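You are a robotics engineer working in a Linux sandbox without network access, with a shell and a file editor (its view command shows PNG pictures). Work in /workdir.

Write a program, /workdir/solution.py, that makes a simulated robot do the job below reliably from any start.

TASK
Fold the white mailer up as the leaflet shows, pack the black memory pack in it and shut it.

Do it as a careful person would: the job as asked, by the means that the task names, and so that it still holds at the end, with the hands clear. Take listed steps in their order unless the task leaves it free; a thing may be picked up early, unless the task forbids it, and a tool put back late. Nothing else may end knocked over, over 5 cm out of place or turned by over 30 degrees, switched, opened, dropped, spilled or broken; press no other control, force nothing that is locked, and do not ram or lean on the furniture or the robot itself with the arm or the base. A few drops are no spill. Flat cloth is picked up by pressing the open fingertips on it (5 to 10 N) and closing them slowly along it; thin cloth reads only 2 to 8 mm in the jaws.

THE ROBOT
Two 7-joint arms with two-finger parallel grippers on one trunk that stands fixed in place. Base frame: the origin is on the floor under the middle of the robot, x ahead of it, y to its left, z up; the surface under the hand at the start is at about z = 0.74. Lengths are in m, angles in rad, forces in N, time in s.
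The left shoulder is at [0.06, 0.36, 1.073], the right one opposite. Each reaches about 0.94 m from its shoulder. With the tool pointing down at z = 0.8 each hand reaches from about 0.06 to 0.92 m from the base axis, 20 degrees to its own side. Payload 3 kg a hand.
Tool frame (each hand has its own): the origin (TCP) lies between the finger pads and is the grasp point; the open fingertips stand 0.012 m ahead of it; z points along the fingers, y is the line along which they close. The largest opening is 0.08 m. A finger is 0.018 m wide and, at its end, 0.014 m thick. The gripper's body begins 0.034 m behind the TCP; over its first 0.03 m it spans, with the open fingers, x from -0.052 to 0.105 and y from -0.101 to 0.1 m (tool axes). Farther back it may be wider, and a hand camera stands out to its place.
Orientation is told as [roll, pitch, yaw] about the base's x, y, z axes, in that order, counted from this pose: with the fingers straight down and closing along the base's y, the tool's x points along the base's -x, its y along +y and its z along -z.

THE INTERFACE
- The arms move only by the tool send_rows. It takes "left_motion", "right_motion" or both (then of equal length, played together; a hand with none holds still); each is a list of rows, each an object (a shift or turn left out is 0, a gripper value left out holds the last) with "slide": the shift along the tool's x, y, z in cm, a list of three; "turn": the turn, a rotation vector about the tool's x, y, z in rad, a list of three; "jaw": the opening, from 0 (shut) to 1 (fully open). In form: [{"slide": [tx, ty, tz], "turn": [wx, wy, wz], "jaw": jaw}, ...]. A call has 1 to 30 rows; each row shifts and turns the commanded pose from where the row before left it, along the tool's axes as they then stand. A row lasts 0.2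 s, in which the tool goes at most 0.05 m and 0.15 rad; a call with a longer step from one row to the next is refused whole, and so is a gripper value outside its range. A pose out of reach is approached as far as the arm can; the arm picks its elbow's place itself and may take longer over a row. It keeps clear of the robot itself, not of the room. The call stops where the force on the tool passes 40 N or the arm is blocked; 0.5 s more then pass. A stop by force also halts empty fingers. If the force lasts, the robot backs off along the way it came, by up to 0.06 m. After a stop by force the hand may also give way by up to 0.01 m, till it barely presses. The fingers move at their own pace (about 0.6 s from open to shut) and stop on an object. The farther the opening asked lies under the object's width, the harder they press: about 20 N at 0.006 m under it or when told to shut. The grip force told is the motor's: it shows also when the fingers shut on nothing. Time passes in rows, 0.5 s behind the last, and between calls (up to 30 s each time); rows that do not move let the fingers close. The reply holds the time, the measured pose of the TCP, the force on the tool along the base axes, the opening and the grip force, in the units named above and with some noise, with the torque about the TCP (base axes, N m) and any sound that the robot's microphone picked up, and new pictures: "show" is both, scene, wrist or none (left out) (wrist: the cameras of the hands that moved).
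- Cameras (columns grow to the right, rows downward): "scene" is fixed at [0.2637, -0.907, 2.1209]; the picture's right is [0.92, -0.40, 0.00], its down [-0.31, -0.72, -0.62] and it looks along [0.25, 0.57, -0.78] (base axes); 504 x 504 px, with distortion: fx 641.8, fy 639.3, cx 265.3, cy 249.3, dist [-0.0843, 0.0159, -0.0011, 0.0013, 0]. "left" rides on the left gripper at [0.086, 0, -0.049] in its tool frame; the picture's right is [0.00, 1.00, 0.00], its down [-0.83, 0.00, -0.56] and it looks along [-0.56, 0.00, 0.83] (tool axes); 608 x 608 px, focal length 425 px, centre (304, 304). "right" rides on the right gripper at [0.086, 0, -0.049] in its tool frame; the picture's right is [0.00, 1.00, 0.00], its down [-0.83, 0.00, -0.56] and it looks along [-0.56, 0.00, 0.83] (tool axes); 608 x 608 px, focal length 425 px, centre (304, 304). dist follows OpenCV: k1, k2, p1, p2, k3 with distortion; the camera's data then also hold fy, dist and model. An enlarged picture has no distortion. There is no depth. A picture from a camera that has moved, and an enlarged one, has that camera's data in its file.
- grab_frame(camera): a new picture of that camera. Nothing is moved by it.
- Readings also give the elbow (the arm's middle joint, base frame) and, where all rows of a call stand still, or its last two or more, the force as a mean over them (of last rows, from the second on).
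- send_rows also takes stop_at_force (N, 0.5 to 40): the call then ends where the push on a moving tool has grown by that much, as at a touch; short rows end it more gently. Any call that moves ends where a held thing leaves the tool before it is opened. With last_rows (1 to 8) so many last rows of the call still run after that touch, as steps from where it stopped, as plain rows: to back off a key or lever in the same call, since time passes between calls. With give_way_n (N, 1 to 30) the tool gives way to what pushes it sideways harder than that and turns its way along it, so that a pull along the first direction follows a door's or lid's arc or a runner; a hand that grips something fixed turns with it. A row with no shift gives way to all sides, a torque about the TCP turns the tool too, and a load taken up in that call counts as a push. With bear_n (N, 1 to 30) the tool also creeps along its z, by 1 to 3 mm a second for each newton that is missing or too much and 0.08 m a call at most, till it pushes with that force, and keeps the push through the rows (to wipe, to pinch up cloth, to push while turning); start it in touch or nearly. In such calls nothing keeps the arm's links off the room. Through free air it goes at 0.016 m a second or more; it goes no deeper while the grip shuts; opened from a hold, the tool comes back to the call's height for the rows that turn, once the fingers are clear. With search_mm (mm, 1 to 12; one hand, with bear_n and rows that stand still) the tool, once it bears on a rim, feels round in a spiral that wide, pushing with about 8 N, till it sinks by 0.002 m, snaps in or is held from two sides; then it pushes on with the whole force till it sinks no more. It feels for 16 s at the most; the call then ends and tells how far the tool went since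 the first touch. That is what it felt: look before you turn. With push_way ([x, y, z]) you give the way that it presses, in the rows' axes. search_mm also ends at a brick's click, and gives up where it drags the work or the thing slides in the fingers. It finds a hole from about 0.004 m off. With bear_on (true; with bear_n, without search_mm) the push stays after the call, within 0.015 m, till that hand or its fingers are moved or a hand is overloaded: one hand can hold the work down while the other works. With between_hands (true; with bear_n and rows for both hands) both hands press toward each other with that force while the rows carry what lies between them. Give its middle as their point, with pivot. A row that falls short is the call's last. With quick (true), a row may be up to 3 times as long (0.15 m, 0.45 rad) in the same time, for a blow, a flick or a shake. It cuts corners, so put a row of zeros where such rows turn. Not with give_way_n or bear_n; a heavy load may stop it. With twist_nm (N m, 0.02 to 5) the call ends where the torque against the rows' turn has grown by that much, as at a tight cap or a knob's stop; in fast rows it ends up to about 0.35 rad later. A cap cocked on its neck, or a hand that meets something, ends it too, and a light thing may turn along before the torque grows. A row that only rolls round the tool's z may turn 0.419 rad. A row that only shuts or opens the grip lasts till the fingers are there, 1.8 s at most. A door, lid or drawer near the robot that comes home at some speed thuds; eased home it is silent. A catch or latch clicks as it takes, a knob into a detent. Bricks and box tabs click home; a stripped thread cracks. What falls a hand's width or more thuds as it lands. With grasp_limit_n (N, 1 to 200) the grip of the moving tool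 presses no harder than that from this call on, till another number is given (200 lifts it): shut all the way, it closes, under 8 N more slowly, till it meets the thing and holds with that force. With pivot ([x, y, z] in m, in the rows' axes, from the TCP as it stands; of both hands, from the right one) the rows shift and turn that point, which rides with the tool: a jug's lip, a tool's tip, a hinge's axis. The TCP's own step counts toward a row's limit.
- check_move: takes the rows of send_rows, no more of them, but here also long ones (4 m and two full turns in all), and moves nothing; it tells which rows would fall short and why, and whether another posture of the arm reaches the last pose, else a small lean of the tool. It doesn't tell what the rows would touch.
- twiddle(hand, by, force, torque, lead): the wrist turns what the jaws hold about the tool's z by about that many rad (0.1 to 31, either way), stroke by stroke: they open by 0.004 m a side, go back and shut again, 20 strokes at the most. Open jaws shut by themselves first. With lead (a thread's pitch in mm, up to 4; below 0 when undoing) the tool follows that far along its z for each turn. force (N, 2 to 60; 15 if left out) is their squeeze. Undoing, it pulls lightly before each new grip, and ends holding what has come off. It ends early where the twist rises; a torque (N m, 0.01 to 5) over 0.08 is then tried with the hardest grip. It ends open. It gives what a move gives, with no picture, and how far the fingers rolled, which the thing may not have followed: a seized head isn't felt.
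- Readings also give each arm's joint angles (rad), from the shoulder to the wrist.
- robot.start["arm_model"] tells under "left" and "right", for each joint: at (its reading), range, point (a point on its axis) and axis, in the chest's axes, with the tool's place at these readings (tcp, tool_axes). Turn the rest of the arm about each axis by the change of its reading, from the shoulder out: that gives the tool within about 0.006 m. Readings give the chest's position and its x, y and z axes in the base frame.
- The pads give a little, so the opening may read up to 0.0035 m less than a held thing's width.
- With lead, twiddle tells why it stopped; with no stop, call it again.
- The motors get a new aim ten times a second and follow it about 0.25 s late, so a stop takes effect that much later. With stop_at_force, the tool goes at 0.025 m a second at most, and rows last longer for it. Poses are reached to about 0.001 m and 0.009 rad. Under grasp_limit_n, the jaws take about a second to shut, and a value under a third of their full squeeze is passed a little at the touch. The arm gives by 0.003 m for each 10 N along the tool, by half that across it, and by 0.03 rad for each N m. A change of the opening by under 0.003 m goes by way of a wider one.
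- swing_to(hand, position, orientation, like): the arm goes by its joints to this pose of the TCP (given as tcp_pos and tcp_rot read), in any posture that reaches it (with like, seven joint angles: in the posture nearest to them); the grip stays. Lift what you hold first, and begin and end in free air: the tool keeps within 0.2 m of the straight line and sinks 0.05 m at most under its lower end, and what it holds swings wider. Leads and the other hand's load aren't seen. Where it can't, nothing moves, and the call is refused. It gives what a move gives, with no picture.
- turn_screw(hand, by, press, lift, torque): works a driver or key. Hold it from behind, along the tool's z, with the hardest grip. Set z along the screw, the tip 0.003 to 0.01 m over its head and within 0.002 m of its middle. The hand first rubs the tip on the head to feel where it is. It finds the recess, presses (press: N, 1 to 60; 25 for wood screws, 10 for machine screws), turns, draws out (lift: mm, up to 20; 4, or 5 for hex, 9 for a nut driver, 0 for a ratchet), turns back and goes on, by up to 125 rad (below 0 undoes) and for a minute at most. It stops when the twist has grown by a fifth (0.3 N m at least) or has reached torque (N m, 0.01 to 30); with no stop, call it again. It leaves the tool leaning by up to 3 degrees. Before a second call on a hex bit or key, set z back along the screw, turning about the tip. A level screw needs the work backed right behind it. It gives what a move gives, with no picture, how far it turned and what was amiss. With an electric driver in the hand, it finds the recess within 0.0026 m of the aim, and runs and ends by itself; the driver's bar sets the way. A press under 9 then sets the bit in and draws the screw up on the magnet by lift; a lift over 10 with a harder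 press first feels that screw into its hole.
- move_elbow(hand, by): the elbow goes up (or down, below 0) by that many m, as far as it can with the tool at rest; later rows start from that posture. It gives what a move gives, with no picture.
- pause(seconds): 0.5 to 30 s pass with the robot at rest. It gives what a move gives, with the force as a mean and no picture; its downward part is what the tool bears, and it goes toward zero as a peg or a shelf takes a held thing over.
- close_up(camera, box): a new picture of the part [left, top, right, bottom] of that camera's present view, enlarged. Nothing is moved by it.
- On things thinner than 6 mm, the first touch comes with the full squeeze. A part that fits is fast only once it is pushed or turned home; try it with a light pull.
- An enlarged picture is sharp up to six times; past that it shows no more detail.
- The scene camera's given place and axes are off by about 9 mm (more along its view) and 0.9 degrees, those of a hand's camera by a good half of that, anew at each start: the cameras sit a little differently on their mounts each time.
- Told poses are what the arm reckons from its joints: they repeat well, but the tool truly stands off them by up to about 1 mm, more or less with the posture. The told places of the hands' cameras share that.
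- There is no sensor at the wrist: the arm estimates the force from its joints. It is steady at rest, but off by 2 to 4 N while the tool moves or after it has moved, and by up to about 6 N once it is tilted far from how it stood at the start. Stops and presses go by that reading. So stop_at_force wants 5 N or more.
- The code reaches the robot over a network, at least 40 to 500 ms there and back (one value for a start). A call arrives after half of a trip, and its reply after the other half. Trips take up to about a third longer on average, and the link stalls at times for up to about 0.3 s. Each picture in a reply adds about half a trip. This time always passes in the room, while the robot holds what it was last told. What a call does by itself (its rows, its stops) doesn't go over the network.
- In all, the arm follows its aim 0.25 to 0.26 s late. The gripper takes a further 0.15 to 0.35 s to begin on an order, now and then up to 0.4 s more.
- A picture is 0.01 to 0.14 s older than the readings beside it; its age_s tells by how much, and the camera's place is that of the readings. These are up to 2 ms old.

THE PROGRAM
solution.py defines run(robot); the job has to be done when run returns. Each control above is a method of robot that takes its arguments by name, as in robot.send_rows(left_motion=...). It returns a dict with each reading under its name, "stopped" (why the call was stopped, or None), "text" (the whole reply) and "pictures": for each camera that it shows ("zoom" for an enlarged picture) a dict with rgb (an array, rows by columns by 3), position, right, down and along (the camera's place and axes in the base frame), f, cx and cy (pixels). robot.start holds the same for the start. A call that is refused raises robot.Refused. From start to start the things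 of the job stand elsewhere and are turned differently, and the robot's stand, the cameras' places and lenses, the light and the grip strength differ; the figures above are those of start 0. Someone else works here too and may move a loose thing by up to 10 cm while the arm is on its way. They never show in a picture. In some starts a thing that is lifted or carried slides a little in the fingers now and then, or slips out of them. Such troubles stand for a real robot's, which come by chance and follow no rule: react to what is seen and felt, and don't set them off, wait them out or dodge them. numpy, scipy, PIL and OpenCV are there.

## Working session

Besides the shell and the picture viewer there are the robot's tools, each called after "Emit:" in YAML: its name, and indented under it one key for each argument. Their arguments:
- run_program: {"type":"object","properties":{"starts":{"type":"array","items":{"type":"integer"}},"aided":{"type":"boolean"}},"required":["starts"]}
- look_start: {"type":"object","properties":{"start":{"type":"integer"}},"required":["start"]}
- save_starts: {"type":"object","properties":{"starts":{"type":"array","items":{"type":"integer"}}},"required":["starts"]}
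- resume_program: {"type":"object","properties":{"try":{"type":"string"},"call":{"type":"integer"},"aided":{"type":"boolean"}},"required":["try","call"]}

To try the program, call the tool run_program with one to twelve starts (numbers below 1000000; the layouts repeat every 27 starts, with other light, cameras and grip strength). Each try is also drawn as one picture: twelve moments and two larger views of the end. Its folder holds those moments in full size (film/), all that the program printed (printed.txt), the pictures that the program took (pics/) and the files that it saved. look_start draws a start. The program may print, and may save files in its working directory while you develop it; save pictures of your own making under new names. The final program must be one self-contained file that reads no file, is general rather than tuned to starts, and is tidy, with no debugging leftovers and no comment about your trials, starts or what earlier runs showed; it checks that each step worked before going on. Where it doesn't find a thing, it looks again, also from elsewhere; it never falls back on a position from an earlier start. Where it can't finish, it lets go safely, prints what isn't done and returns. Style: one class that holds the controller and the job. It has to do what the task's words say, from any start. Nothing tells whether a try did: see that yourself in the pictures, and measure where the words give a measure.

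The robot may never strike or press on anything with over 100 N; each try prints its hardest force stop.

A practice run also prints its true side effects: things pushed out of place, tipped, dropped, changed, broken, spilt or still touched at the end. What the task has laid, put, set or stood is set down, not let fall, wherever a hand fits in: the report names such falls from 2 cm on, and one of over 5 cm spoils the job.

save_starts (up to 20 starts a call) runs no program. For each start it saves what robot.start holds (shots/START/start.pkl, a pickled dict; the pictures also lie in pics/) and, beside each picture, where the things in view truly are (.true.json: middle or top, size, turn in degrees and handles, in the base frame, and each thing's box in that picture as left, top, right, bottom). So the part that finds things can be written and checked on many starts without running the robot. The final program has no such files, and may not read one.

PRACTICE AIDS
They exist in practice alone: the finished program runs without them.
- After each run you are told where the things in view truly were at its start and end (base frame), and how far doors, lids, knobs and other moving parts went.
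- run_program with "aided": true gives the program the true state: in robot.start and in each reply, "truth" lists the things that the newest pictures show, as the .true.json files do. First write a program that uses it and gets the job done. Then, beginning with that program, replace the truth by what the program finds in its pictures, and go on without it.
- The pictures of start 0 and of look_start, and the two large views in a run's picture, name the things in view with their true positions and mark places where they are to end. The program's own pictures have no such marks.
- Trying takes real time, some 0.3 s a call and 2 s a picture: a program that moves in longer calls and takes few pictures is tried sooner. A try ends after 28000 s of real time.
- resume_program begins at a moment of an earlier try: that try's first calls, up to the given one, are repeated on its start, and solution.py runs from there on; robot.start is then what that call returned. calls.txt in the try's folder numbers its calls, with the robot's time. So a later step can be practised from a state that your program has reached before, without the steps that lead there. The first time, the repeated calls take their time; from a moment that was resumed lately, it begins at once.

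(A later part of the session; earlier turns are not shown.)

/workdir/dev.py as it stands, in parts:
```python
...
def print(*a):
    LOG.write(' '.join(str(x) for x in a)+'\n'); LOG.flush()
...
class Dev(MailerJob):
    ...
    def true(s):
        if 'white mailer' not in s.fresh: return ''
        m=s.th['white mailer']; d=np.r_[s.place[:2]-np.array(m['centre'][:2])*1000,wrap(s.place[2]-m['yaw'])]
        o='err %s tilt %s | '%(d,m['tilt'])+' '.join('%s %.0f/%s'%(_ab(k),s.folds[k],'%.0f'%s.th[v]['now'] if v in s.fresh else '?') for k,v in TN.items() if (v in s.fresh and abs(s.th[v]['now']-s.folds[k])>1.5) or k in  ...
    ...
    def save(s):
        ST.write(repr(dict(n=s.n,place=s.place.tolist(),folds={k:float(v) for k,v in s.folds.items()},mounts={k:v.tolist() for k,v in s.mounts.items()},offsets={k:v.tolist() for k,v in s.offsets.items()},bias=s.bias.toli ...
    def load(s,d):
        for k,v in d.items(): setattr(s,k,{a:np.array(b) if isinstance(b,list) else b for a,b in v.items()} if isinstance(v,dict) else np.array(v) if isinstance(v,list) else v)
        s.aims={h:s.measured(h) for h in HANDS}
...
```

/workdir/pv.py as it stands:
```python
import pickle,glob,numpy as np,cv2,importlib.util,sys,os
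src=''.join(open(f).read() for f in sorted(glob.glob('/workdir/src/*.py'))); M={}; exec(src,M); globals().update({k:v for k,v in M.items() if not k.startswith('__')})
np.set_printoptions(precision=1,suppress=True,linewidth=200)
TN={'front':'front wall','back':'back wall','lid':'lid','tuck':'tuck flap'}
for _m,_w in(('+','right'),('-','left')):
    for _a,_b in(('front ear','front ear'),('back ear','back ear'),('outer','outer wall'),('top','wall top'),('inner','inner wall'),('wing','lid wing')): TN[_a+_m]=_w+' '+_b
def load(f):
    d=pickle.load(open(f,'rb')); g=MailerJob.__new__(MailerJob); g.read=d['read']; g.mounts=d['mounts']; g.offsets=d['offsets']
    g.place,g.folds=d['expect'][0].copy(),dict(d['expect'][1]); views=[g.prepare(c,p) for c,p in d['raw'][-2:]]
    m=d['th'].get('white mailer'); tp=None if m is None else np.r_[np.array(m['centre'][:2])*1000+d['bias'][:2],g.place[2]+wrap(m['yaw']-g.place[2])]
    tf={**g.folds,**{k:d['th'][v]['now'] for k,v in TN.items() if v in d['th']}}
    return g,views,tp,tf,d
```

```bash
cd /workdir && cat src/2see.py
```

```text
    # ------------------------------------------------------------------ seeing

    def prepare(self, camera, picture):
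        """A picture with its camera's told pose and a map of how wood-coloured each pixel is."""
        rgb = cv2.GaussianBlur(np.asarray(picture['rgb'], np.float32), (0, 0), 0.7)
        warmth = np.log((rgb[..., 0] + 8) / (rgb[..., 2] + 8))
        warm = (warmth > 0.27) & (warmth < 0.95) & (rgb[..., 1] > 50)
        wood = float(np.median(warmth[warm])) if warm.sum() > 3000 else 0.55
        light = float(np.median(rgb[..., 1][warm])) if warm.sum() > 3000 else 130.0
        clear = np.ones(warmth.shape, np.float32)
        clear[415:] = 0
        if self.read[camera + '_opening'] > 0.07:
            clear[415:, 185:425] = 1
        axes = np.array([picture['right'], picture['down'], picture['along']], float).T
        return dict(camera=camera, rgb=rgb / light, clear=clear, warmth=warmth - wood, light=rgb[..., 1] / light,
                    pose=frame(np.array(picture['position']) * 1000, Rotation.from_matrix(axes).as_matrix()),
                    f=picture['f'], centre=np.array([picture['cx'], picture['cy']]) - 0.5)

    def look(self, *names):
        self.wait(0.5)
        return [self.prepare(name, self.call('grab_frame', camera=name)['pictures'][name]) for name in names]

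    @staticmethod
    def viewpoint(target, azimuth, tilt, distance):
        """The tool pose whose camera looks at the target from this heading and tilt from the vertical."""
        way = np.array((sin(tilt) * cos(azimuth), sin(tilt) * sin(azimuth), cos(tilt)))
        lean = tilt - 34
        return hand(target + distance * way, azimuth, lean * cos(azimuth), lean * sin(azimuth), at=CAMERA)

    def eye(self, view, mounts=None):
        """The camera's pose, corrected for how it sits on its mount."""
        mount = (mounts or self.mounts)[view['camera']]
        return shifted(view['pose'], *self.offsets[view['camera']]) @ frame(mount[:3], turned(mount[3:]))

    def project(self, view, points, mounts=None):
        seen = carried(np.linalg.inv(self.eye(view, mounts)), points)
        return seen[..., :2] / np.maximum(seen[..., 2:], 5) * view['f'] + view['centre']

    @staticmethod
    def sample(image, pixels):
        pixels = np.asarray(pixels, np.float32)
        return cv2.remap(image, pixels[..., 0], pixels[..., 1], cv2.INTER_LINEAR)

    def from_above(self, view):
        """Ground points of a grid over the work area and what the view shows there: seen, wood, white."""
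        x, y = np.meshgrid(np.arange(150, 1100, CELL), np.arange(-700, 600, CELL), indexing='ij')
        pixels = self.project(view, np.dstack([x, y, np.full(x.shape, TABLE)]))
        seen = self.sample(view['clear'], pixels) > 0.99
        warmth, light = self.sample(view['warmth'], pixels), self.sample(view['light'], pixels)
        wood = seen & (np.abs(warmth) < 0.27) & (light > 0.45)
        return np.dstack([x, y]), seen, wood, seen & (warmth < -0.27) & (light > 0.9)

    @staticmethod
    def panel_poses(folds):
        poses = {}
        for name, (parent, point, out, _) in PANELS.items():
            poses[name] = np.eye(4)
            if parent:
                rotation = turned(np.cross((*out, 0), (0, 0, 1)) * folds[name])
                point = np.array((*point, CARD / 2))
                poses[name] = poses[parent] @ frame(point - rotation @ point, rotation)
        return poses

    def find_blank(self, views):
        """The rough place of the flat blank: where its shape matches the white best. None if nowhere well."""
        half = 68
        maps = [self.from_above(view) for view in views]
        ground = maps[0][0]
        evidence = sum(2.0 * white - seen for _, seen, _, white in maps)
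        evidence = (evidence / np.maximum(sum(seen for _, seen, _, _ in maps), 1)).astype(np.float32)
        best, place = 0.55, None
        for yaw in range(0, 360, 3):
            pose = frame((0, 0, 0), turned((0, 0, yaw))) @ frame((0, -78, 0), np.eye(3))
            shape = np.zeros((2 * half + 1,) * 2, np.uint8)
            for *_, outline in PANELS.values():
                corners = carried(pose, np.c_[outline, np.zeros(len(outline))])[:, 1::-1] / CELL + half
                cv2.fillPoly(shape, [np.round(corners * 16).astype(np.int32)], 1, shift=4)
            rim = cv2.dilate(shape, np.ones((11, 11), np.uint8)) - shape
            score = cv2.filter2D(evidence, -1, (0.5 * shape / shape.sum() - 0.5 * rim / rim.sum()).astype(np.float32),
                                 borderType=cv2.BORDER_CONSTANT)
            if score.max() > best:
                best = score.max()
                place = np.r_[ground[np.unravel_index(score.argmax(), score.shape)] + pose[:2, 3], wrap(yaw)]
        return place

    def outline(self, view, place, folds, mounts=None):
        """The rims of the faces that a view shows, where they end at the background or at a brown cut edge:
        their panels, flat places, pixels, ways out, and whether the cut edge is in sight."""
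        poses = on_table(*place) @ np.array(list(self.panel_poses(folds).values()))
        eye = self.eye(view, mounts)
        eyes = np.linalg.inv(poses) @ eye
        faces = CARD * (eyes[:, 2, 3] > CARD / 2)
        flat = np.c_[RIM_POINT, faces[RIM_PANEL]]

        def pixels_of(shift):
            points = np.einsum('nij,nj->ni', poses[RIM_PANEL, :3, :3], flat + shift) + poses[RIM_PANEL, :3, 3]
            return self.project(view, points, mounts)

        pixels = pixels_of(0)
        along = pixels_of(np.c_[-RIM_WAY[:, 1], RIM_WAY[:, 0], np.zeros(len(flat))]) - pixels
        out = np.c_[along[:, 1], -along[:, 0]] / np.maximum(np.linalg.norm(along, axis=1), 1e-6)[:, None]
        out *= np.sign(((pixels_of(np.c_[RIM_WAY, np.zeros(len(flat))]) - pixels) * out).sum(axis=1))[:, None]
        cut = RIM_CUT * ((pixels_of(np.outer(CARD - 2 * flat[:, 2], (0, 0, 1))) - pixels) * out).sum(axis=1)
        probes = pixels + np.array([-2.5, 2.3, 5])[:, None, None] * out
        rays = np.dstack([(probes - view['centre']) / view['f'], np.ones(probes.shape[:2])])
        depths = np.full((len(PANELS), *probes.shape[:2]), np.inf)
        for number, (*_, corners) in enumerate(PANELS.values()):
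            solid = carried(poses[number], [(*corner, z) for corner in corners for z in (0, CARD)])
            span = (solid - eye[:3, 3]) @ eye[:3, 2]
            height = faces[number] - eyes[number, 2, 3]
            depth = height / (rays @ eyes[number, 2, :3]) if abs(height) > 30 else 0
            covered = within(self.project(view, solid, mounts), probes)
            depths[number] = np.where(covered, np.clip(depth, span.min(), span.max()), np.inf)
        own = np.einsum('ni,ni->n', eyes[RIM_PANEL, :3, 2], flat - eyes[RIM_PANEL, :3, 3])
        keep = np.isfinite(depths[:, 0]).any(axis=0) & (np.linalg.norm(along, axis=1) > 0.3)
        depths[RIM_PANEL, :, np.arange(len(flat))] = np.inf
        inner, near, far = depths.min(axis=0)
        keep &= (inner > own - 3) & np.where(cut > 1.6, np.minimum(near, far) > own + 6, np.isinf(near) & np.isinf(far))
        keep &= (cut > 1.6) | (np.abs(eyes[RIM_PANEL, 2, 3]) > 30)
        keep &= self.sample(view['clear'], pixels[None])[0] > 0.99
        return RIM_PANEL[keep], flat[keep], pixels[keep], out[keep], cut[keep] > 2.8

    def edges(self, view, pixels, out, reach):
        """For each pixel, how far out along its line the card's white gives way to brown, and whether it does."""
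        steps = np.arange(-reach - 3, reach + 3.1, 0.5)
        line = pixels[:, None] + steps[:, None] * out[:, None]
        across = np.c_[-out[:, 1], out[:, 0]][:, None]
        warmth = sum(self.sample(view['warmth'], line + k * across) for k in (-2, -1, 0, 1, 2)) / 5
        clear = self.sample(view['clear'], line) > 0.99
        card, rise = warmth[:, :-12], warmth[:, 8:-4] - warmth[:, 4:-8]
        fits = (card < -0.17) & (np.maximum(warmth[:, 9:-3], warmth[:, 12:]) > np.maximum(card + 0.11, -0.33))
        fits &= clear[:, :-12] & clear[:, 12:] & (self.sample(view['light'], line)[:, :-12] > 0.25)
        peak = np.zeros(rise.shape, bool)
        peak[:, 1:-1] = (rise[:, 1:-1] >= rise[:, :-2]) & (rise[:, 1:-1] > rise[:, 2:]) & (rise[:, 1:-1] > 0.07)
        cost = np.where(fits & peak, np.abs(steps[6:-6]), np.inf)
        rows, best = np.arange(len(pixels)), np.clip(cost.argmin(axis=1), 1, rise.shape[1] - 2)
        before, at, after = (rise[rows, best + k] for k in (-1, 0, 1))
        fine = 0.25 * (before - after) / np.minimum(before - 2 * at + after, -1e-6)
        return steps[6:-6][best] + np.clip(fine, -0.5, 0.5), np.isfinite(cost.min(axis=1))

    def support(self, views, place, folds, slack=2.0, unhidden=True):
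        """How many points of the mailer's outline the views bear out, and how many they contradict.
        Where a hand may hide some, only bare wood contradicts."""
        right = wrong = 0.0
        for view in views:
            _, _, pixels, out, cut = self.outline(view, place, folds)
            if len(pixels):
                offset, found = self.edges(view, pixels, out, slack + 1)
                wood = self.sample(view['warmth'], (pixels - (slack + 1) * out)[None])[0] > -0.13
                right += (found * np.clip(1.5 - np.abs(offset) / slack, 0, 1)).sum()
                wrong += (~found & (wood | cut & unhidden)).sum()
        return right, wrong

    def fit(self, views, place, folds=None, free=(), calibrate=False, reaches=(20, 12, 7, 4, 3, 3)):
        """Fit the mailer's outline to the views: its place, the folds named free and, when calibrating,
        the cameras' mounts."""
        given = {**self.folds, **(folds or {})}
        cameras = sorted({view['camera'] for view in views}) if calibrate else []
        prior = np.r_[place, [given[name] for name in free], np.zeros(6 * len(cameras))]
        spread = np.r_[50, 50, 20, [4.0] * len(free), [3, 3, 6, 0.5, 0.5, 0.5] * len(cameras)]
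        x = np.r_[prior[:3 + len(free)], [value for camera in cameras for value in self.mounts[camera]]]

        def unpack(x):
            mounts = dict(zip(cameras, x[3 + len(free):].reshape(-1, 6)))
            return x[:3], {**given, **dict(zip(free, x[3:]))}, {**self.mounts, **mounts}

        def misses(x, matches):
            where, folds, mounts = unpack(x)
            poses = on_table(*where) @ np.array(list(self.panel_poses(folds).values()))
            result = [np.zeros(0)]
            for view, panels, flat, targets, out in matches:
                points = np.einsum('nij,nj->ni', poses[panels, :3, :3], flat) + poses[panels, :3, 3]
                result.append(((self.project(view, points, mounts) - targets) * out).sum(axis=1))
            return np.concatenate(result)

        for reach in reaches:
            matches = []
            for view in views:
                panels, flat, pixels, out, _ = self.outline(view, *unpack(x))
                if len(pixels):
                    offset, found = self.edges(view, pixels, out, reach)
                    matches.append((view, panels[found], flat[found], (pixels + offset[:, None] * out)[found], out[found]))
            miss = misses(x, matches)
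            slope = np.array([(misses(x + 0.05 * unit, matches) - miss) / 0.05 for unit in np.eye(len(x))]).T
            step = np.zeros(len(x))
            for _ in range(8):
                weight = 0.2 / (1 + ((miss + slope @ step) / (0.25 * reach)) ** 2) ** 2
                normal = slope.T @ (slope * weight[:, None]) + np.diag(spread ** -2.0)
                step = -np.linalg.solve(normal, slope.T @ (weight * miss) + (x - prior) / spread ** 2)
            x = x + step
        return unpack(x)

    def share(self, views, place, folds, slack=2.0):
        """The share of the outline that the views bear out; 0 if they show too little of it."""
        right, wrong = self.support(views, place, folds, slack)
        return right / (right + wrong) if right > 20 * len(views) else 0.0

    def recognise(self, views, place, states, free):
        """The place and folds that suit the views best, begun from each of these states of the folds.
        Each fold named free is also tried all through its range."""
        def score(result, slack=2.0):
            return np.subtract(*self.support(views, *result, slack))

        def refined(place, folds, *reaches):
            creased = [name for name in PANELS if name in free or abs(folds[name]) > 5]
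            return self.fit(views, place, folds, creased, reaches=(*reaches, 7, 5, 4, 3, 3))[:2]

        starts = [self.fit(views, place, folds, reaches=(22, 14))[:2] for folds in states]
        best = max((refined(*start, 14, 10) for start in starts), key=score)
        for name in free:
            trials = [(best[0], {**best[1], name: angle}) for angle in range(-16, 96 if name == 'lid' else 116, 4)]
            other = max(trials, key=lambda trial: score(trial, 3.5))
            if abs(other[1][name] - best[1][name]) > 4:
                best = max(best, refined(*other), key=lambda result: score(result) + 8 * (result is best))
        return best

    def search(self, views, folds):
        """The rough place of the partly folded mailer, when it isn't where it was."""
        folds = {**self.folds, **folds}
        shifts = np.array([(x, y, 0) for x in range(-144, 145, 8) for y in range(-144, 145, 8)], float)
        best, place = -np.inf, self.place
        for turn in range(-60, 61, 6):
            start, score = self.place + (0, 0, turn), np.zeros(len(shifts))
            poses = on_table(*start) @ np.array(list(self.panel_poses(folds).values()))
            for view in views:
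                panels, flat, _, out, _ = (part[::2] for part in self.outline(view, start, folds))
                if len(panels):
                    points = np.einsum('nij,nj->ni', poses[panels, :3, :3], flat) + poses[panels, :3, 3]
                    pixels = self.project(view, points + shifts[:, None])
                    inner, outer = (self.sample(view['warmth'], pixels + k * out) > -0.15 for k in (-8, 8))
                    score += ((~inner & outer) * 1.0 - inner).sum(axis=1)
            if score.max() > best:
                best, place = score.max(), start + shifts[score.argmax()]
        return place

    def find_pack(self, views, floor=0.0):
        """Middle and heading of the pack, by its label: a bright island with a red stripe. None if unseen."""
        x, y = np.meshgrid(np.arange(250.0, 950), np.arange(-450.0, 520), indexing='ij')
        for view in views:
            pixels = self.project(view, np.dstack([x, y, np.full(x.shape, TABLE + floor + PACK_HEIGHT)]))
            rgb = self.sample(view['rgb'], pixels)
            red = rgb[..., 0] > 1.9 * rgb[..., 1] + 0.1
            for level in (0.8, 0.65, 0.95):
                count, labels, stats, _ = cv2.connectedComponentsWithStats((rgb.max(axis=2) > level).astype(np.uint8), connectivity=4)
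                for label in np.nonzero((stats[:, cv2.CC_STAT_AREA] > 2000) & (stats[:, cv2.CC_STAT_AREA] < 3400))[0]:
                    cells = np.argwhere(labels == label)
                    middle, size, angle = cv2.minAreaRect(cells.astype(np.float32))
                    if abs(max(size) - 70.5) < 6 and abs(min(size) - 40.5) < 5 and 0.1 < red[tuple(cells.T)].mean() < 0.45:
                        return np.array([middle[0] + x[0, 0], middle[1] + y[0, 0], angle + 90 * (size[0] < size[1])])
        return None
```

```bash
cd /workdir && ls runs/053_start292/pics | head -60 | tr '\n' ' '; cat runs/053_start292/printed.txt | tail -20; ls shots/22 shots/22/pics; python3 - <<'E'
import json,glob
for f in glob.glob('shots/22/pics/*scene*.true.json'):
    print(json.dumps(json.load(open(f)))[:3000])
E
```

```text
000_left.json 000_left.png 000_right.json 000_right.png 000_scene.json 000_scene.png 004_left.json 004_left.png 005_right.json 005_right.png 009_left.json 009_left.png 010_right.json 010_right.png 015_right.json 015_right.png 019_right.json 019_right.png 022_right.json 022_right.png 027_left.json 027_left.png 031_left.json 031_left.png 035_left.json 035_left.png 040_left.json 040_left.png 044_left.json 044_left.png 059_left.json 059_left.png 074_left.json 074_left.png 075_right.json 075_right.png 079_left.json 079_left.png 080_right.json 080_right.png 093_left.json 093_left.png 094_right.json 094_right.png 099_right.json 099_right.png 102_right.json 102_right.png 106_right.json 106_right.png 111_left.json 111_left.png 114_left.json 114_left.png 118_left.json 118_left.png 123_left.json 123_left.png 124_right.json 124_right.png The mailer is folded, packed and shut.
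shots/22:
pics
start.pkl

shots/22/pics:
000_left.json
000_left.png
000_left.true.json
000_right.json
000_right.png
000_right.true.json
000_scene.json
000_scene.png
000_scene.true.json
{"time_s": 0.0, "things": [{"name": "white mailer", "centre": [0.597, -0.253, 0.742], "size": [0.186, 0.113, 0.003], "yaw": -150.0, "tilt": 0, "foot_top_z": [0.74, 0.743], "box": [227, 265, 320, 336]}, {"name": "black memory pack", "centre": [0.535, 0.048, 0.753], "size": [0.088, 0.052, 0.026], "yaw": -29.0, "tilt": 0, "foot_top_z": [0.74, 0.766], "box": [169, 223, 183, 243]}, {"name": "white mailer inside", "top": [0.599, -0.256, 0.743], "size": [0.142, 0.086], "yaw": -150.0}, {"name": "white mailer right inner wall", "centre": [0.442, -0.343, 0.742], "handles": [[0.426, -0.352, 0.742]], "moves": "turns", "axis": [-0.5, 0.87, 0.0], "pivot": [0.465, -0.329, 0.742], "now": -0.0, "shut_open": [90.0, 0.0], "box": [195, 335, 262, 376]}, {"name": "white mailer right wall top", "centre": [0.467, -0.328, 0.742], "moves": "turns", "axis": [-0.5, 0.87, 0.0], "pivot": [0.471, -0.326, 0.742], "now": -0.0, "shut_open": [90.0, 0.0], "box": [210, 332, 263, 356]}, {"name": "white mailer right outer wall", "centre": [0.493, -0.313, 0.742], "moves": "turns", "axis": [-0.5, 0.87, 0.0], "pivot": [0.516, -0.3, 0.742], "now": -0.0, "shut_open": [90.0, 0.0], "box": [210, 315, 279, 355]}, {"name": "white mailer right back ear", "centre": [0.539, -0.381, 0.742], "handles": [[0.52, -0.388, 0.742]], "moves": "turns", "axis": [-0.5, 0.87, 0.0], "pivot": [0.561, -0.37, 0.742], "now": -0.0, "shut_open": [90.0, 0.0], "box": [269, 335, 304, 361]}, {"name": "white mailer right front ear", "centre": [0.457, -0.24, 0.742], "handles": [[0.442, -0.253, 0.742]], "moves": "turns", "axis": [-0.5, 0.87, 0.0], "pivot": [0.478, -0.225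, 0.742], "now": -0.0, "shut_open": [90.0, 0.0], "box": [197, 305, 226, 330]}, {"name": "white mailer left front ear", "centre": [0.656, -0.125, 0.742], "handles": [[0.675, -0.119, 0.742]], "moves": "turns", "axis": [0.5, -0.87, 0.0], "pivot": [0.633, -0.136, 0.742], "now": -0.0, "shut_open": [90.0, 0.0], "box": [255, 250, 281, 266]}, {"name": "grey cloth tray", "centre": [0.44, -0.592, 0.753], "size": [0.21, 0.21, 0.026], "yaw": -90.0, "tilt": 0, "foot_top_z": [0.74, 0.766], "box": [207, 378, 421, 521]}, {"name": "microswitch", "centre": [0.546, 0.278, 0.745], "size": [0.035, 0.019, 0.01], "yaw": -93.0, "tilt": 0, "foot_top_z": [0.74, 0.75], "box": [156, 193, 162, 201]}, {"name": "white mailer front wall", "centre": [0.556, -0.181, 0.742], "moves": "turns", "axis": [0.87, 0.5, 0.0], "pivot": [0.569, -0.204, 0.742], "now": 0.0, "shut_open": [90.0, 0.0], "box": [205, 261, 272, 314]}, {"name": "white mailer right lid wing", "centre": [0.592, -0.447, 0.742], "handles": [[0.584, -0.466, 0.742]], "moves": "turns", "axis": [-0.5, 0.87, -0.01], "pivot": [0.608, -0.435, 0.742], "now": -0.0, "shut_open": [90.0, 0.0], "box": [308, 342, 362, 378]}, {"name": "microswitch", "centre": [0.495, 0.278, 0.745], "size": [0.035, 0.019, 0.01], "yaw": -97.0, "tilt": 0, "foot_top_z": [0.74, 0.75], "box": [138, 197, 147, 206]}, {"name": "white dust washer", "centre": [0.613, 0.262,
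```

View /workdir/runs/053_start292/film.png

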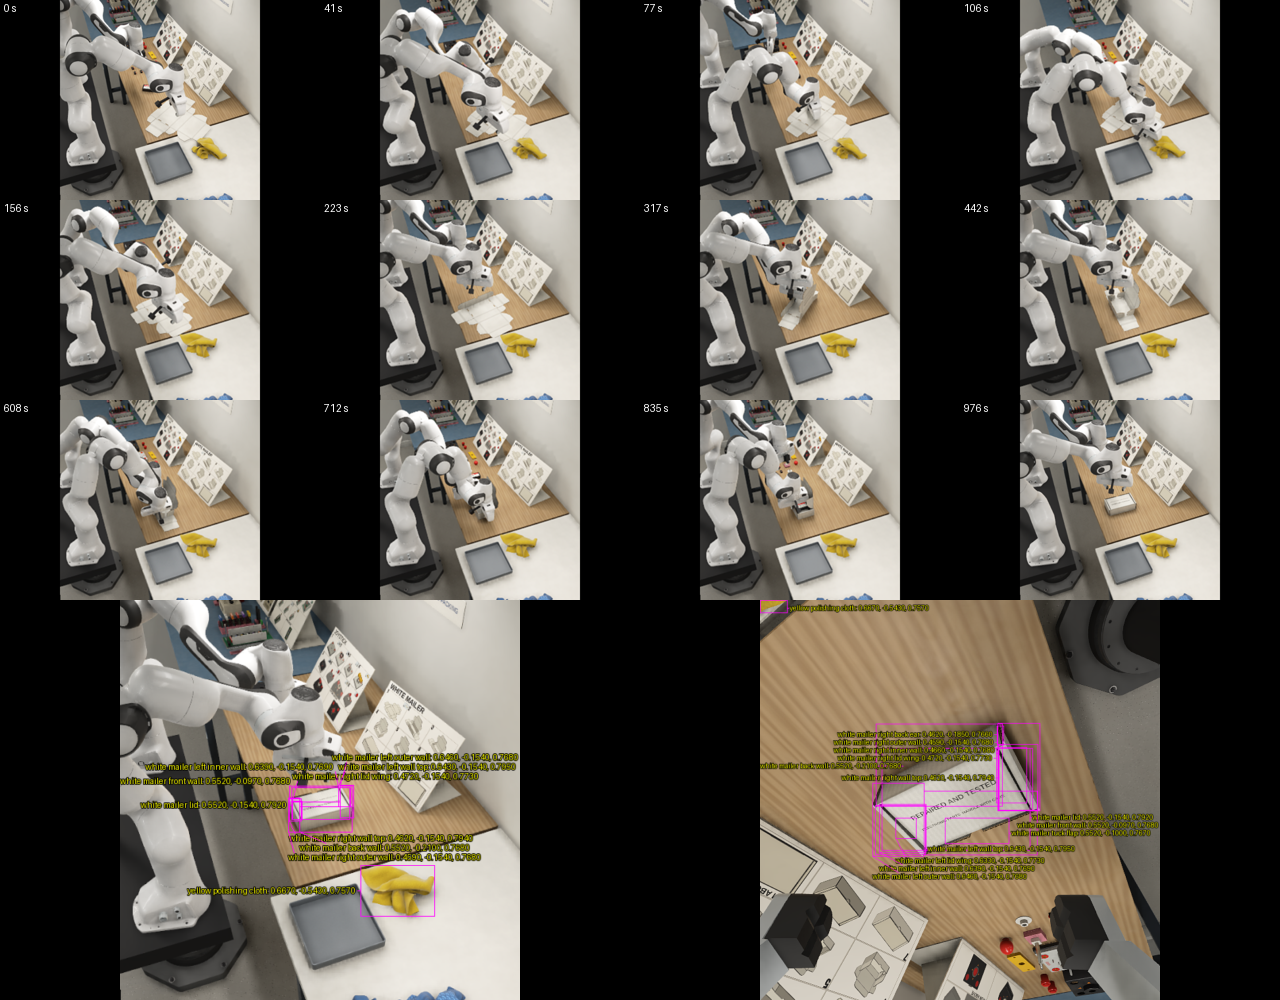

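```bash
cd /workdir && python3 - <<'E'
from PIL import Image
import glob
d='runs/053_start292/pics/'
fs=['005_right','010_right','015_right','019_right','022_right','075_right','080_right','094_right','099_right']
W=Image.new('RGB',(3*500,3*500))
import numpy as np
for i,f in enumerate(fs):
    im=Image.open(d+f+'.png').convert('RGB')
    a=np.asarray(im).astype(float)
    m=(a[...,0]>120)&(a[...,2]<0.35*a[...,0])&(a[...,1]>0.7*a[...,0])
    ys,xs=np.nonzero(m)
    if len(xs)>50:
        cx,cy=np.median(xs),np.median(ys)
    else: cx=cy=304
    c=im.crop((int(cx-130),int(cy-130),int(cx+130),int(cy+130))).resize((500,500),Image.LANCZOS)
    W.paste(c,((i%3)*500,(i//3)*500))
W.save('v/cloth.png')
E
```

```text
(no output)
```

View /workdir/v/cloth.png

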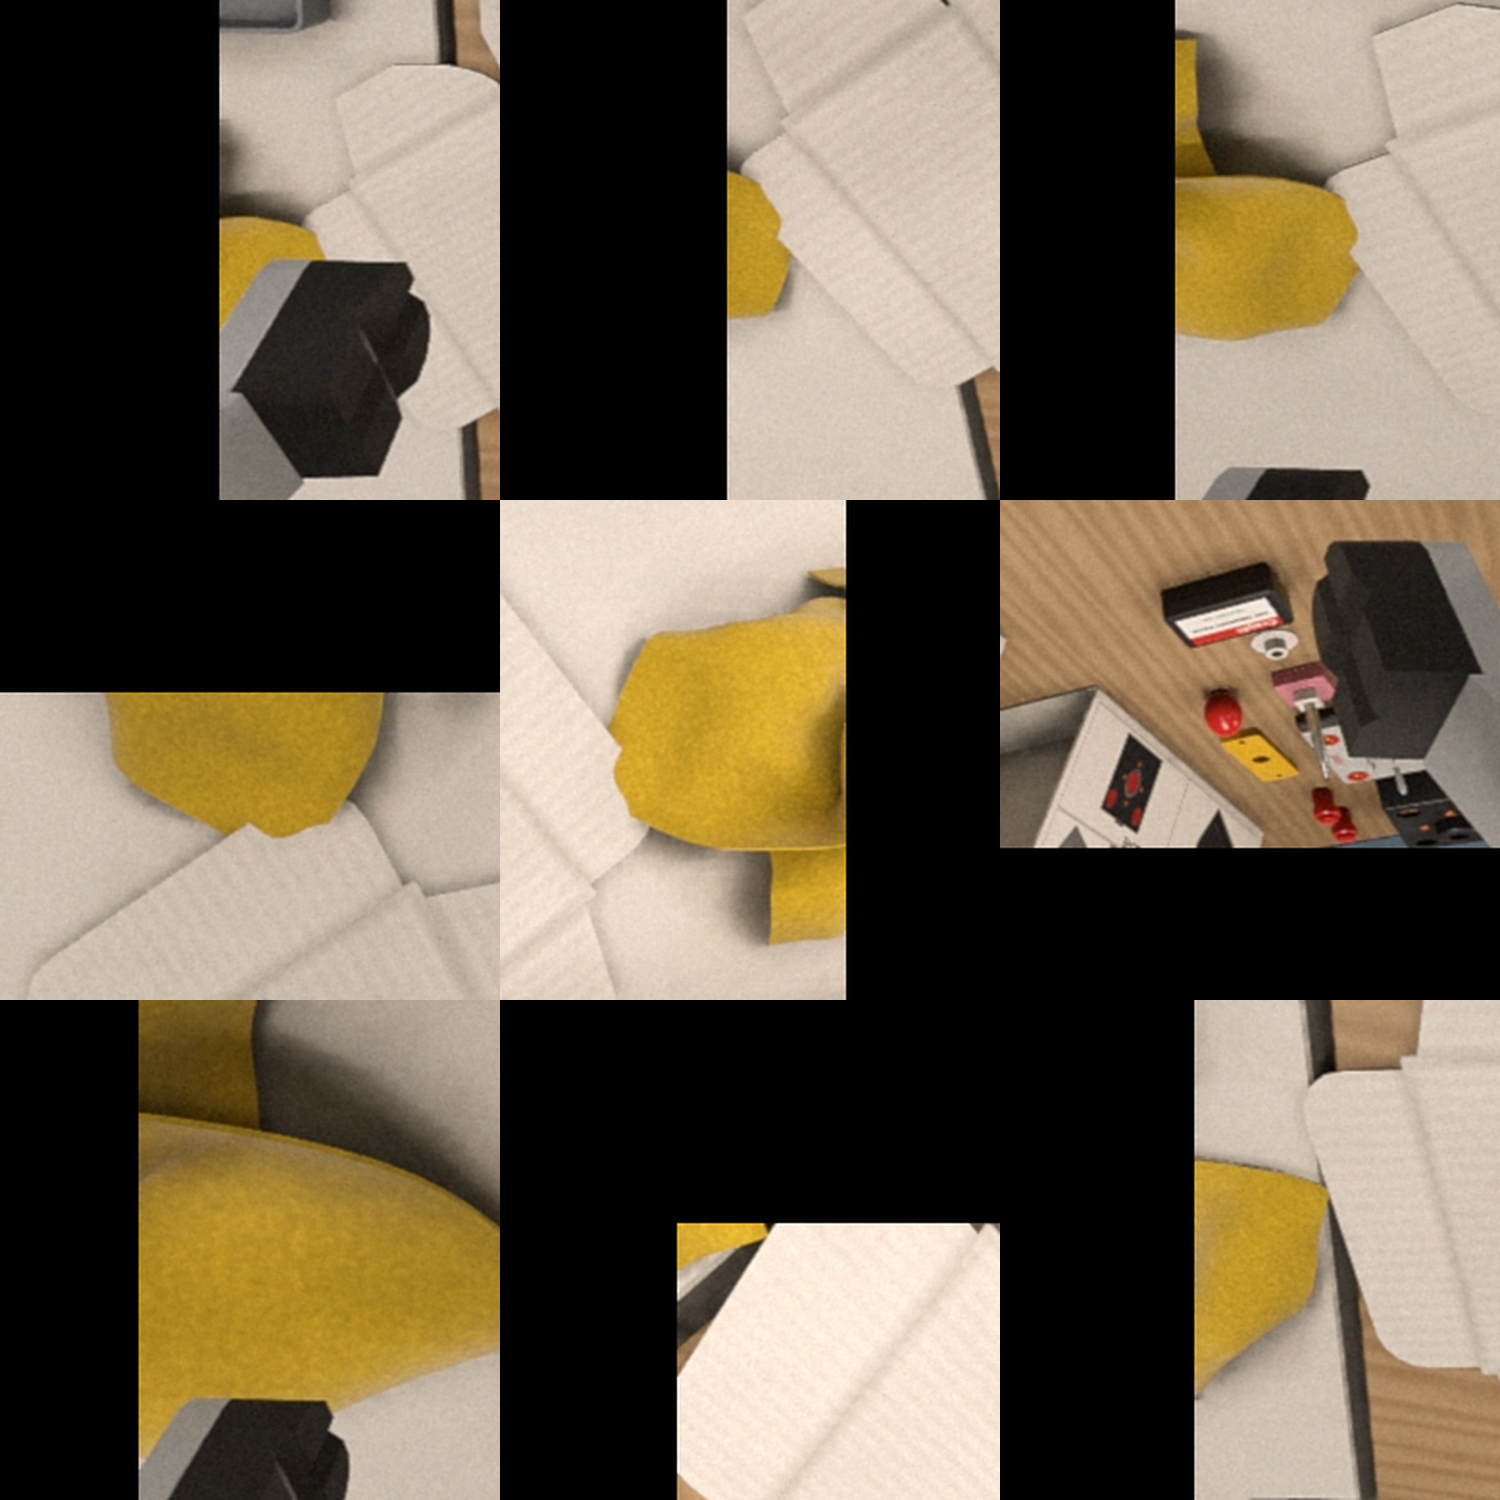

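```bash
cd /workdir && cat seq.py; cat ed.py; cat mk.sh; cat dev.py; cat runs/053_start292/calls.txt | head -50 | cut -c1-150
```

```text
from pv import *
import json
from PIL import Image
g=MailerJob.__new__(MailerJob); g.read={'left_opening':.08,'right_opening':.08}; g.mounts={h:np.zeros(6) for h in HANDS}; g.offsets={h:np.zeros(3) for h in HANDS}; g.folds=dict.fromkeys(PANELS,0.0)
def V(r,n,h):
    j=json.load(open('runs/%s/pics/%03d_%s.json'%(r,n,h))); j['rgb']=np.array(Image.open('runs/%s/pics/%03d_%s.png'%(r,n,h)))[...,:3]; return g.prepare(h,j)
r=sys.argv[1]; g.table_edge=float(os.environ.get("E",470)); g.site=np.array(eval(os.environ.get("S","555.,-213")))
for n in map(int,sys.argv[2:]):
    vs=[V(r,n,'left'),V(r,n+1,'right')]; p=g.find_blank(vs)
    if p is None: print(n,None); continue
    p=g.fit(vs,p)[0]; g.place=p; pl,c=g.cage_plan(np.r_[g.site,-168]); print(n,p,None if c is None else (pl[-1],c,len(pl)))
import glob
def _find(a):
    fs=[f for f in sorted(glob.glob('/workdir/src/*.py')) if a in open(f).read()]
    assert fs,('not found',a); return fs
def sub(a,b,every=False):
    fs=_find(a)
    if not every: assert len(fs)==1 and open(fs[0]).read().count(a)==1,('not unique',a)
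    for f in fs: s=open(f).read(); open(f,'w').write(s.replace(a,b))
def between(a,b,new):
    f=_find(a)[0]; s=open(f).read(); i=s.index(a); j=s.index(b,i) if b else len(s); open(f,'w').write(s[:i]+new+s[j:])
#!/bin/bash
# mk.sh [python statements with g=Dev(robot)] -> dev solution.py ; mk.sh final -> clean solution.py
cd /workdir
if [ "$1" = final ]; then cat src/*.py > solution.py; else
python3 - "$1" <<'P'
import sys,glob
b=sys.argv[1] or 'g.run()'
open('solution.py','w').write(''.join(open(f).read() for f in sorted(glob.glob('src/*.py')))+open('dev.py').read().replace('STATELIST',open('statelist.txt').read()).replace('BODY',b.replace('\n','\n        ')))
P
fi
python3 -c "import ast;ast.parse(open('/workdir/solution.py').read())"

import traceback,pickle
CHEAT=False
np.set_printoptions(precision=1,suppress=True,linewidth=250)
LOG=open('log.txt','w')
def print(*a):
    LOG.write(' '.join(str(x) for x in a)+'\n'); LOG.flush()
TN={'front':'front wall','back':'back wall','lid':'lid','tuck':'tuck flap'}
for _m,_w in(('+','right'),('-','left')):
    for _a,_b in(('front ear','front ear'),('back ear','back ear'),('outer','outer wall'),('top','wall top'),('inner','inner wall'),('wing','lid wing')): TN[_a+_m]=_w+' '+_b
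def _ab(k): return ''.join(w[0] for w in k[:-1].split())+k[-1] if k[-1] in '+-' else k
class Dev(MailerJob):
    def __init__(s,robot):
        s.th={}; s.fresh=set(); s.n=0; s.trace=True; super().__init__(robot); s.note(robot.start)
    def note(s,r):
        t=r.get('truth')
        if t:
            for x in (t['things'] if isinstance(t,dict) else t): k=x['name'].replace('white mailer ',''); s.th[k]=x; s.fresh.add(k)
    def call(s,c,**a):
        s.n+=1; r=super().call(c,**a); s.note(r)
        f=[f for f in traceback.extract_stack() if f.name not in('call','send','_pk','go','travel','follow','swing','grip','wait','press','look','<listcomp>')][-1]; where='%s:%d'%(f.name,f.lineno)
        for l in r['text'].split('\n'):
            if any(w in l.lower() for w in('heard','out of reach','stopped')): print('   [%d] %s %s'%(s.n,where,l.replace('the force on the tool passed its limit','JOLT').split('(the readings')[0][:150]))
        if c!='grab_frame': TR.write('%d %.0f %s '%(s.n,r['clock'],where)+' '.join('%s%s F%s j%.1f g%.0f'%(k,(np.linalg.inv(on_table(*s.place))@s.measured(s.hand_of(k))@[0,0,TIP,1])[:3]*[s.side,1,1],s.force(k).round(),s.opening(s.hand_of(k)),s.read[s.hand_of(k)+'_finger_force']) for k in 'AB')+' q '+' '.join(str(np.array(s.read[s.hand_of(k)+'_joint angles'])[[0,1,2,4,6]]) for k in 'AB')+'\n'); TR.flush()
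        return r
    def peek(s,tag=''):
        s.fresh=set(); s.note(s.robot.grab_frame(camera=s.hand_of('A'))); s.note(s.robot.grab_frame(camera=s.hand_of('B'))); s.n+=2; print('   peek[%d]'%s.n,tag,s.true())
    def true(s):
        if 'white mailer' not in s.fresh: return ''
        m=s.th['white mailer']; d=np.r_[s.place[:2]-np.array(m['centre'][:2])*1000,wrap(s.place[2]-m['yaw'])]
        o='err %s tilt %s | '%(d,m['tilt'])+' '.join('%s %.0f/%s'%(_ab(k),s.folds[k],'%.0f'%s.th[v]['now'] if v in s.fresh else '?') for k,v in TN.items() if (v in s.fresh and abs(s.th[v]['now']-s.folds[k])>1.5) or k in s.free); s.fresh=set(); return o
    free=()
    def share(s,*a,**k):
        r=super().share(*a,**k); s.shares.append(float(round(r,2))); return r
    shares=[]; raw=[]; bias=np.zeros(3)
    def prepare(s,c,p): s.raw=s.raw[-7:]+[(c,{k:(np.asarray(v,np.uint8) if k=='rgb' else v) for k,v in p.items()})]; return super().prepare(c,p)
    def inspect(s,states=({},),free=()):
        s.fresh=set(); s.shares=[]; s.free=free
        s.raw=[]; s.expect=(s.place.copy(),dict(s.folds))
        try:
            return super().inspect(states,free)
        finally:
            pickle.dump(dict(raw=s.raw,what=getattr(s,'what',''),expect=s.expect,mounts=s.mounts,offsets=s.offsets,bias=s.bias,th={k:s.th[k] for k in s.fresh},read={h+'_opening':.08 for h in HANDS}),open('dump%03d.pkl'%s.n,'wb'))
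            print('[%d] %.0fs %s'%(s.n,s.read['clock'],getattr(s,'what','')),s.place,s.shares,'clicks %d'%s.clicks,s.true() or ' '.join('%s %.0f'%(_ab(k),s.folds[k]) for k in free)); s.save()
    def save(s):
        ST.write(repr(dict(n=s.n,place=s.place.tolist(),folds={k:float(v) for k,v in s.folds.items()},mounts={k:v.tolist() for k,v in s.mounts.items()},offsets={k:v.tolist() for k,v in s.offsets.items()},bias=s.bias.tolist(),site=s.site.tolist(),table_edge=float(s.table_edge),lid_room=float(s.lid_room)))+'\n'); ST.flush()
    def load(s,d):
        for k,v in d.items(): setattr(s,k,{a:np.array(b) if isinstance(b,list) else b for a,b in v.items()} if isinstance(v,dict) else np.array(v) if isinstance(v,list) else v)
        s.aims={h:s.measured(h) for h in HANDS}
    def resume(s,*keys):
        best=min(((abs(t-s.read['clock']),d) for t,d in STATES),key=lambda e:e[0]); s.load(best[1]); print('resumed',best[0],best[1]['n'])
    def calibrate(s):
        s.shares=[]; s.free=(); ok=super().calibrate(); s.bias=s.place-np.r_[np.array(s.th['white mailer']['centre'][:2])*1000,0] if 'white mailer' in s.th else s.bias; print('[%d] cal'%s.n,ok,s.shares,s.offsets['left'],s.true()); return ok
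    def choose_site(s,v): super().choose_site(v); print('site',s.site,'edge',s.table_edge,'lid',s.lid_room)
    def support(s,*a,**k):
        r=super().support(*a,**k)
        if 'unhidden' in k: print('   confirm[%d] r%d w%d'%(s.n,*r),a[1]-s.place)
        return r
    def find_pack(s,*a):
        p=super().find_pack(*a); t=s.th.get('black memory pack'); print('   [%d] pack'%s.n,p,'' if t is None or p is None else 'err %s'%np.r_[p[:2]-np.array(t['centre'][:2])*1000,wrap(p[2]-t['yaw'],180)]); return p
    def achieve(s,what,*a,**k): s.what=what; return super().achieve(what,*a,**k)
TR=open('trace.txt','w'); ST=open('states.txt','w')
def run(robot):
    g=Dev(robot)
    try:
        BODY
    except Exception: print(traceback.format_exc()[-900:])
PEEK=()
_go=Dev.go
def _pk(s,*a,**k):
    r=_go(s,*a,**k); f=traceback.extract_stack()[-2]
    if f.name in PEEK: s.peek('%s:%d'%(f.name,f.lineno))
    return r
Dev.go=_pk

STATES=STATELIST
1 1.4 s send_rows
2 3.2 s send_rows
3 4.4 s pause
4 4.6 s grab_frame
5 4.8 s grab_frame
6 6.4 s send_rows
7 7.5 s pause
8 7.7 s grab_frame
9 8.0 s grab_frame
10 11.0 s send_rows
11 12.7 s send_rows
12 13.9 s pause
13 14.0 s grab_frame
14 17.2 s send_rows
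15 18.4 s pause
16 18.6 s grab_frame
17 21.9 s send_rows
18 23.1 s pause
19 23.3 s grab_frame
20 29.0 s send_rows
21 31.0 s send_rows
22 32.2 s pause
23 32.4 s grab_frame
24 35.1 s send_rows
25 36.3 s pause
26 36.5 s grab_frame
27 39.8 s send_rows
28 41.0 s pause
29 41.1 s grab_frame
30 43.0 s send_rows
31 47.9 s send_rows
32 49.1 s pause
33 49.2 s grab_frame
34 51.8 s send_rows
35 53.0 s pause
36 53.1 s grab_frame
37 54.8 s send_rows
38 57.0 s send_rows
39 59.0 s send_rows
40 60.7 s send_rows
41 61.6 s send_rows
42 63.8 s send_rows
43 65.6 s send_rows
44 66.9 s send_rows
45 68.0 s send_rows
46 70.4 s send_rows
47 71.6 s pause
48 71.8 s grab_frame
49 73.6 s send_rows
50 76.2 s send_rows
```

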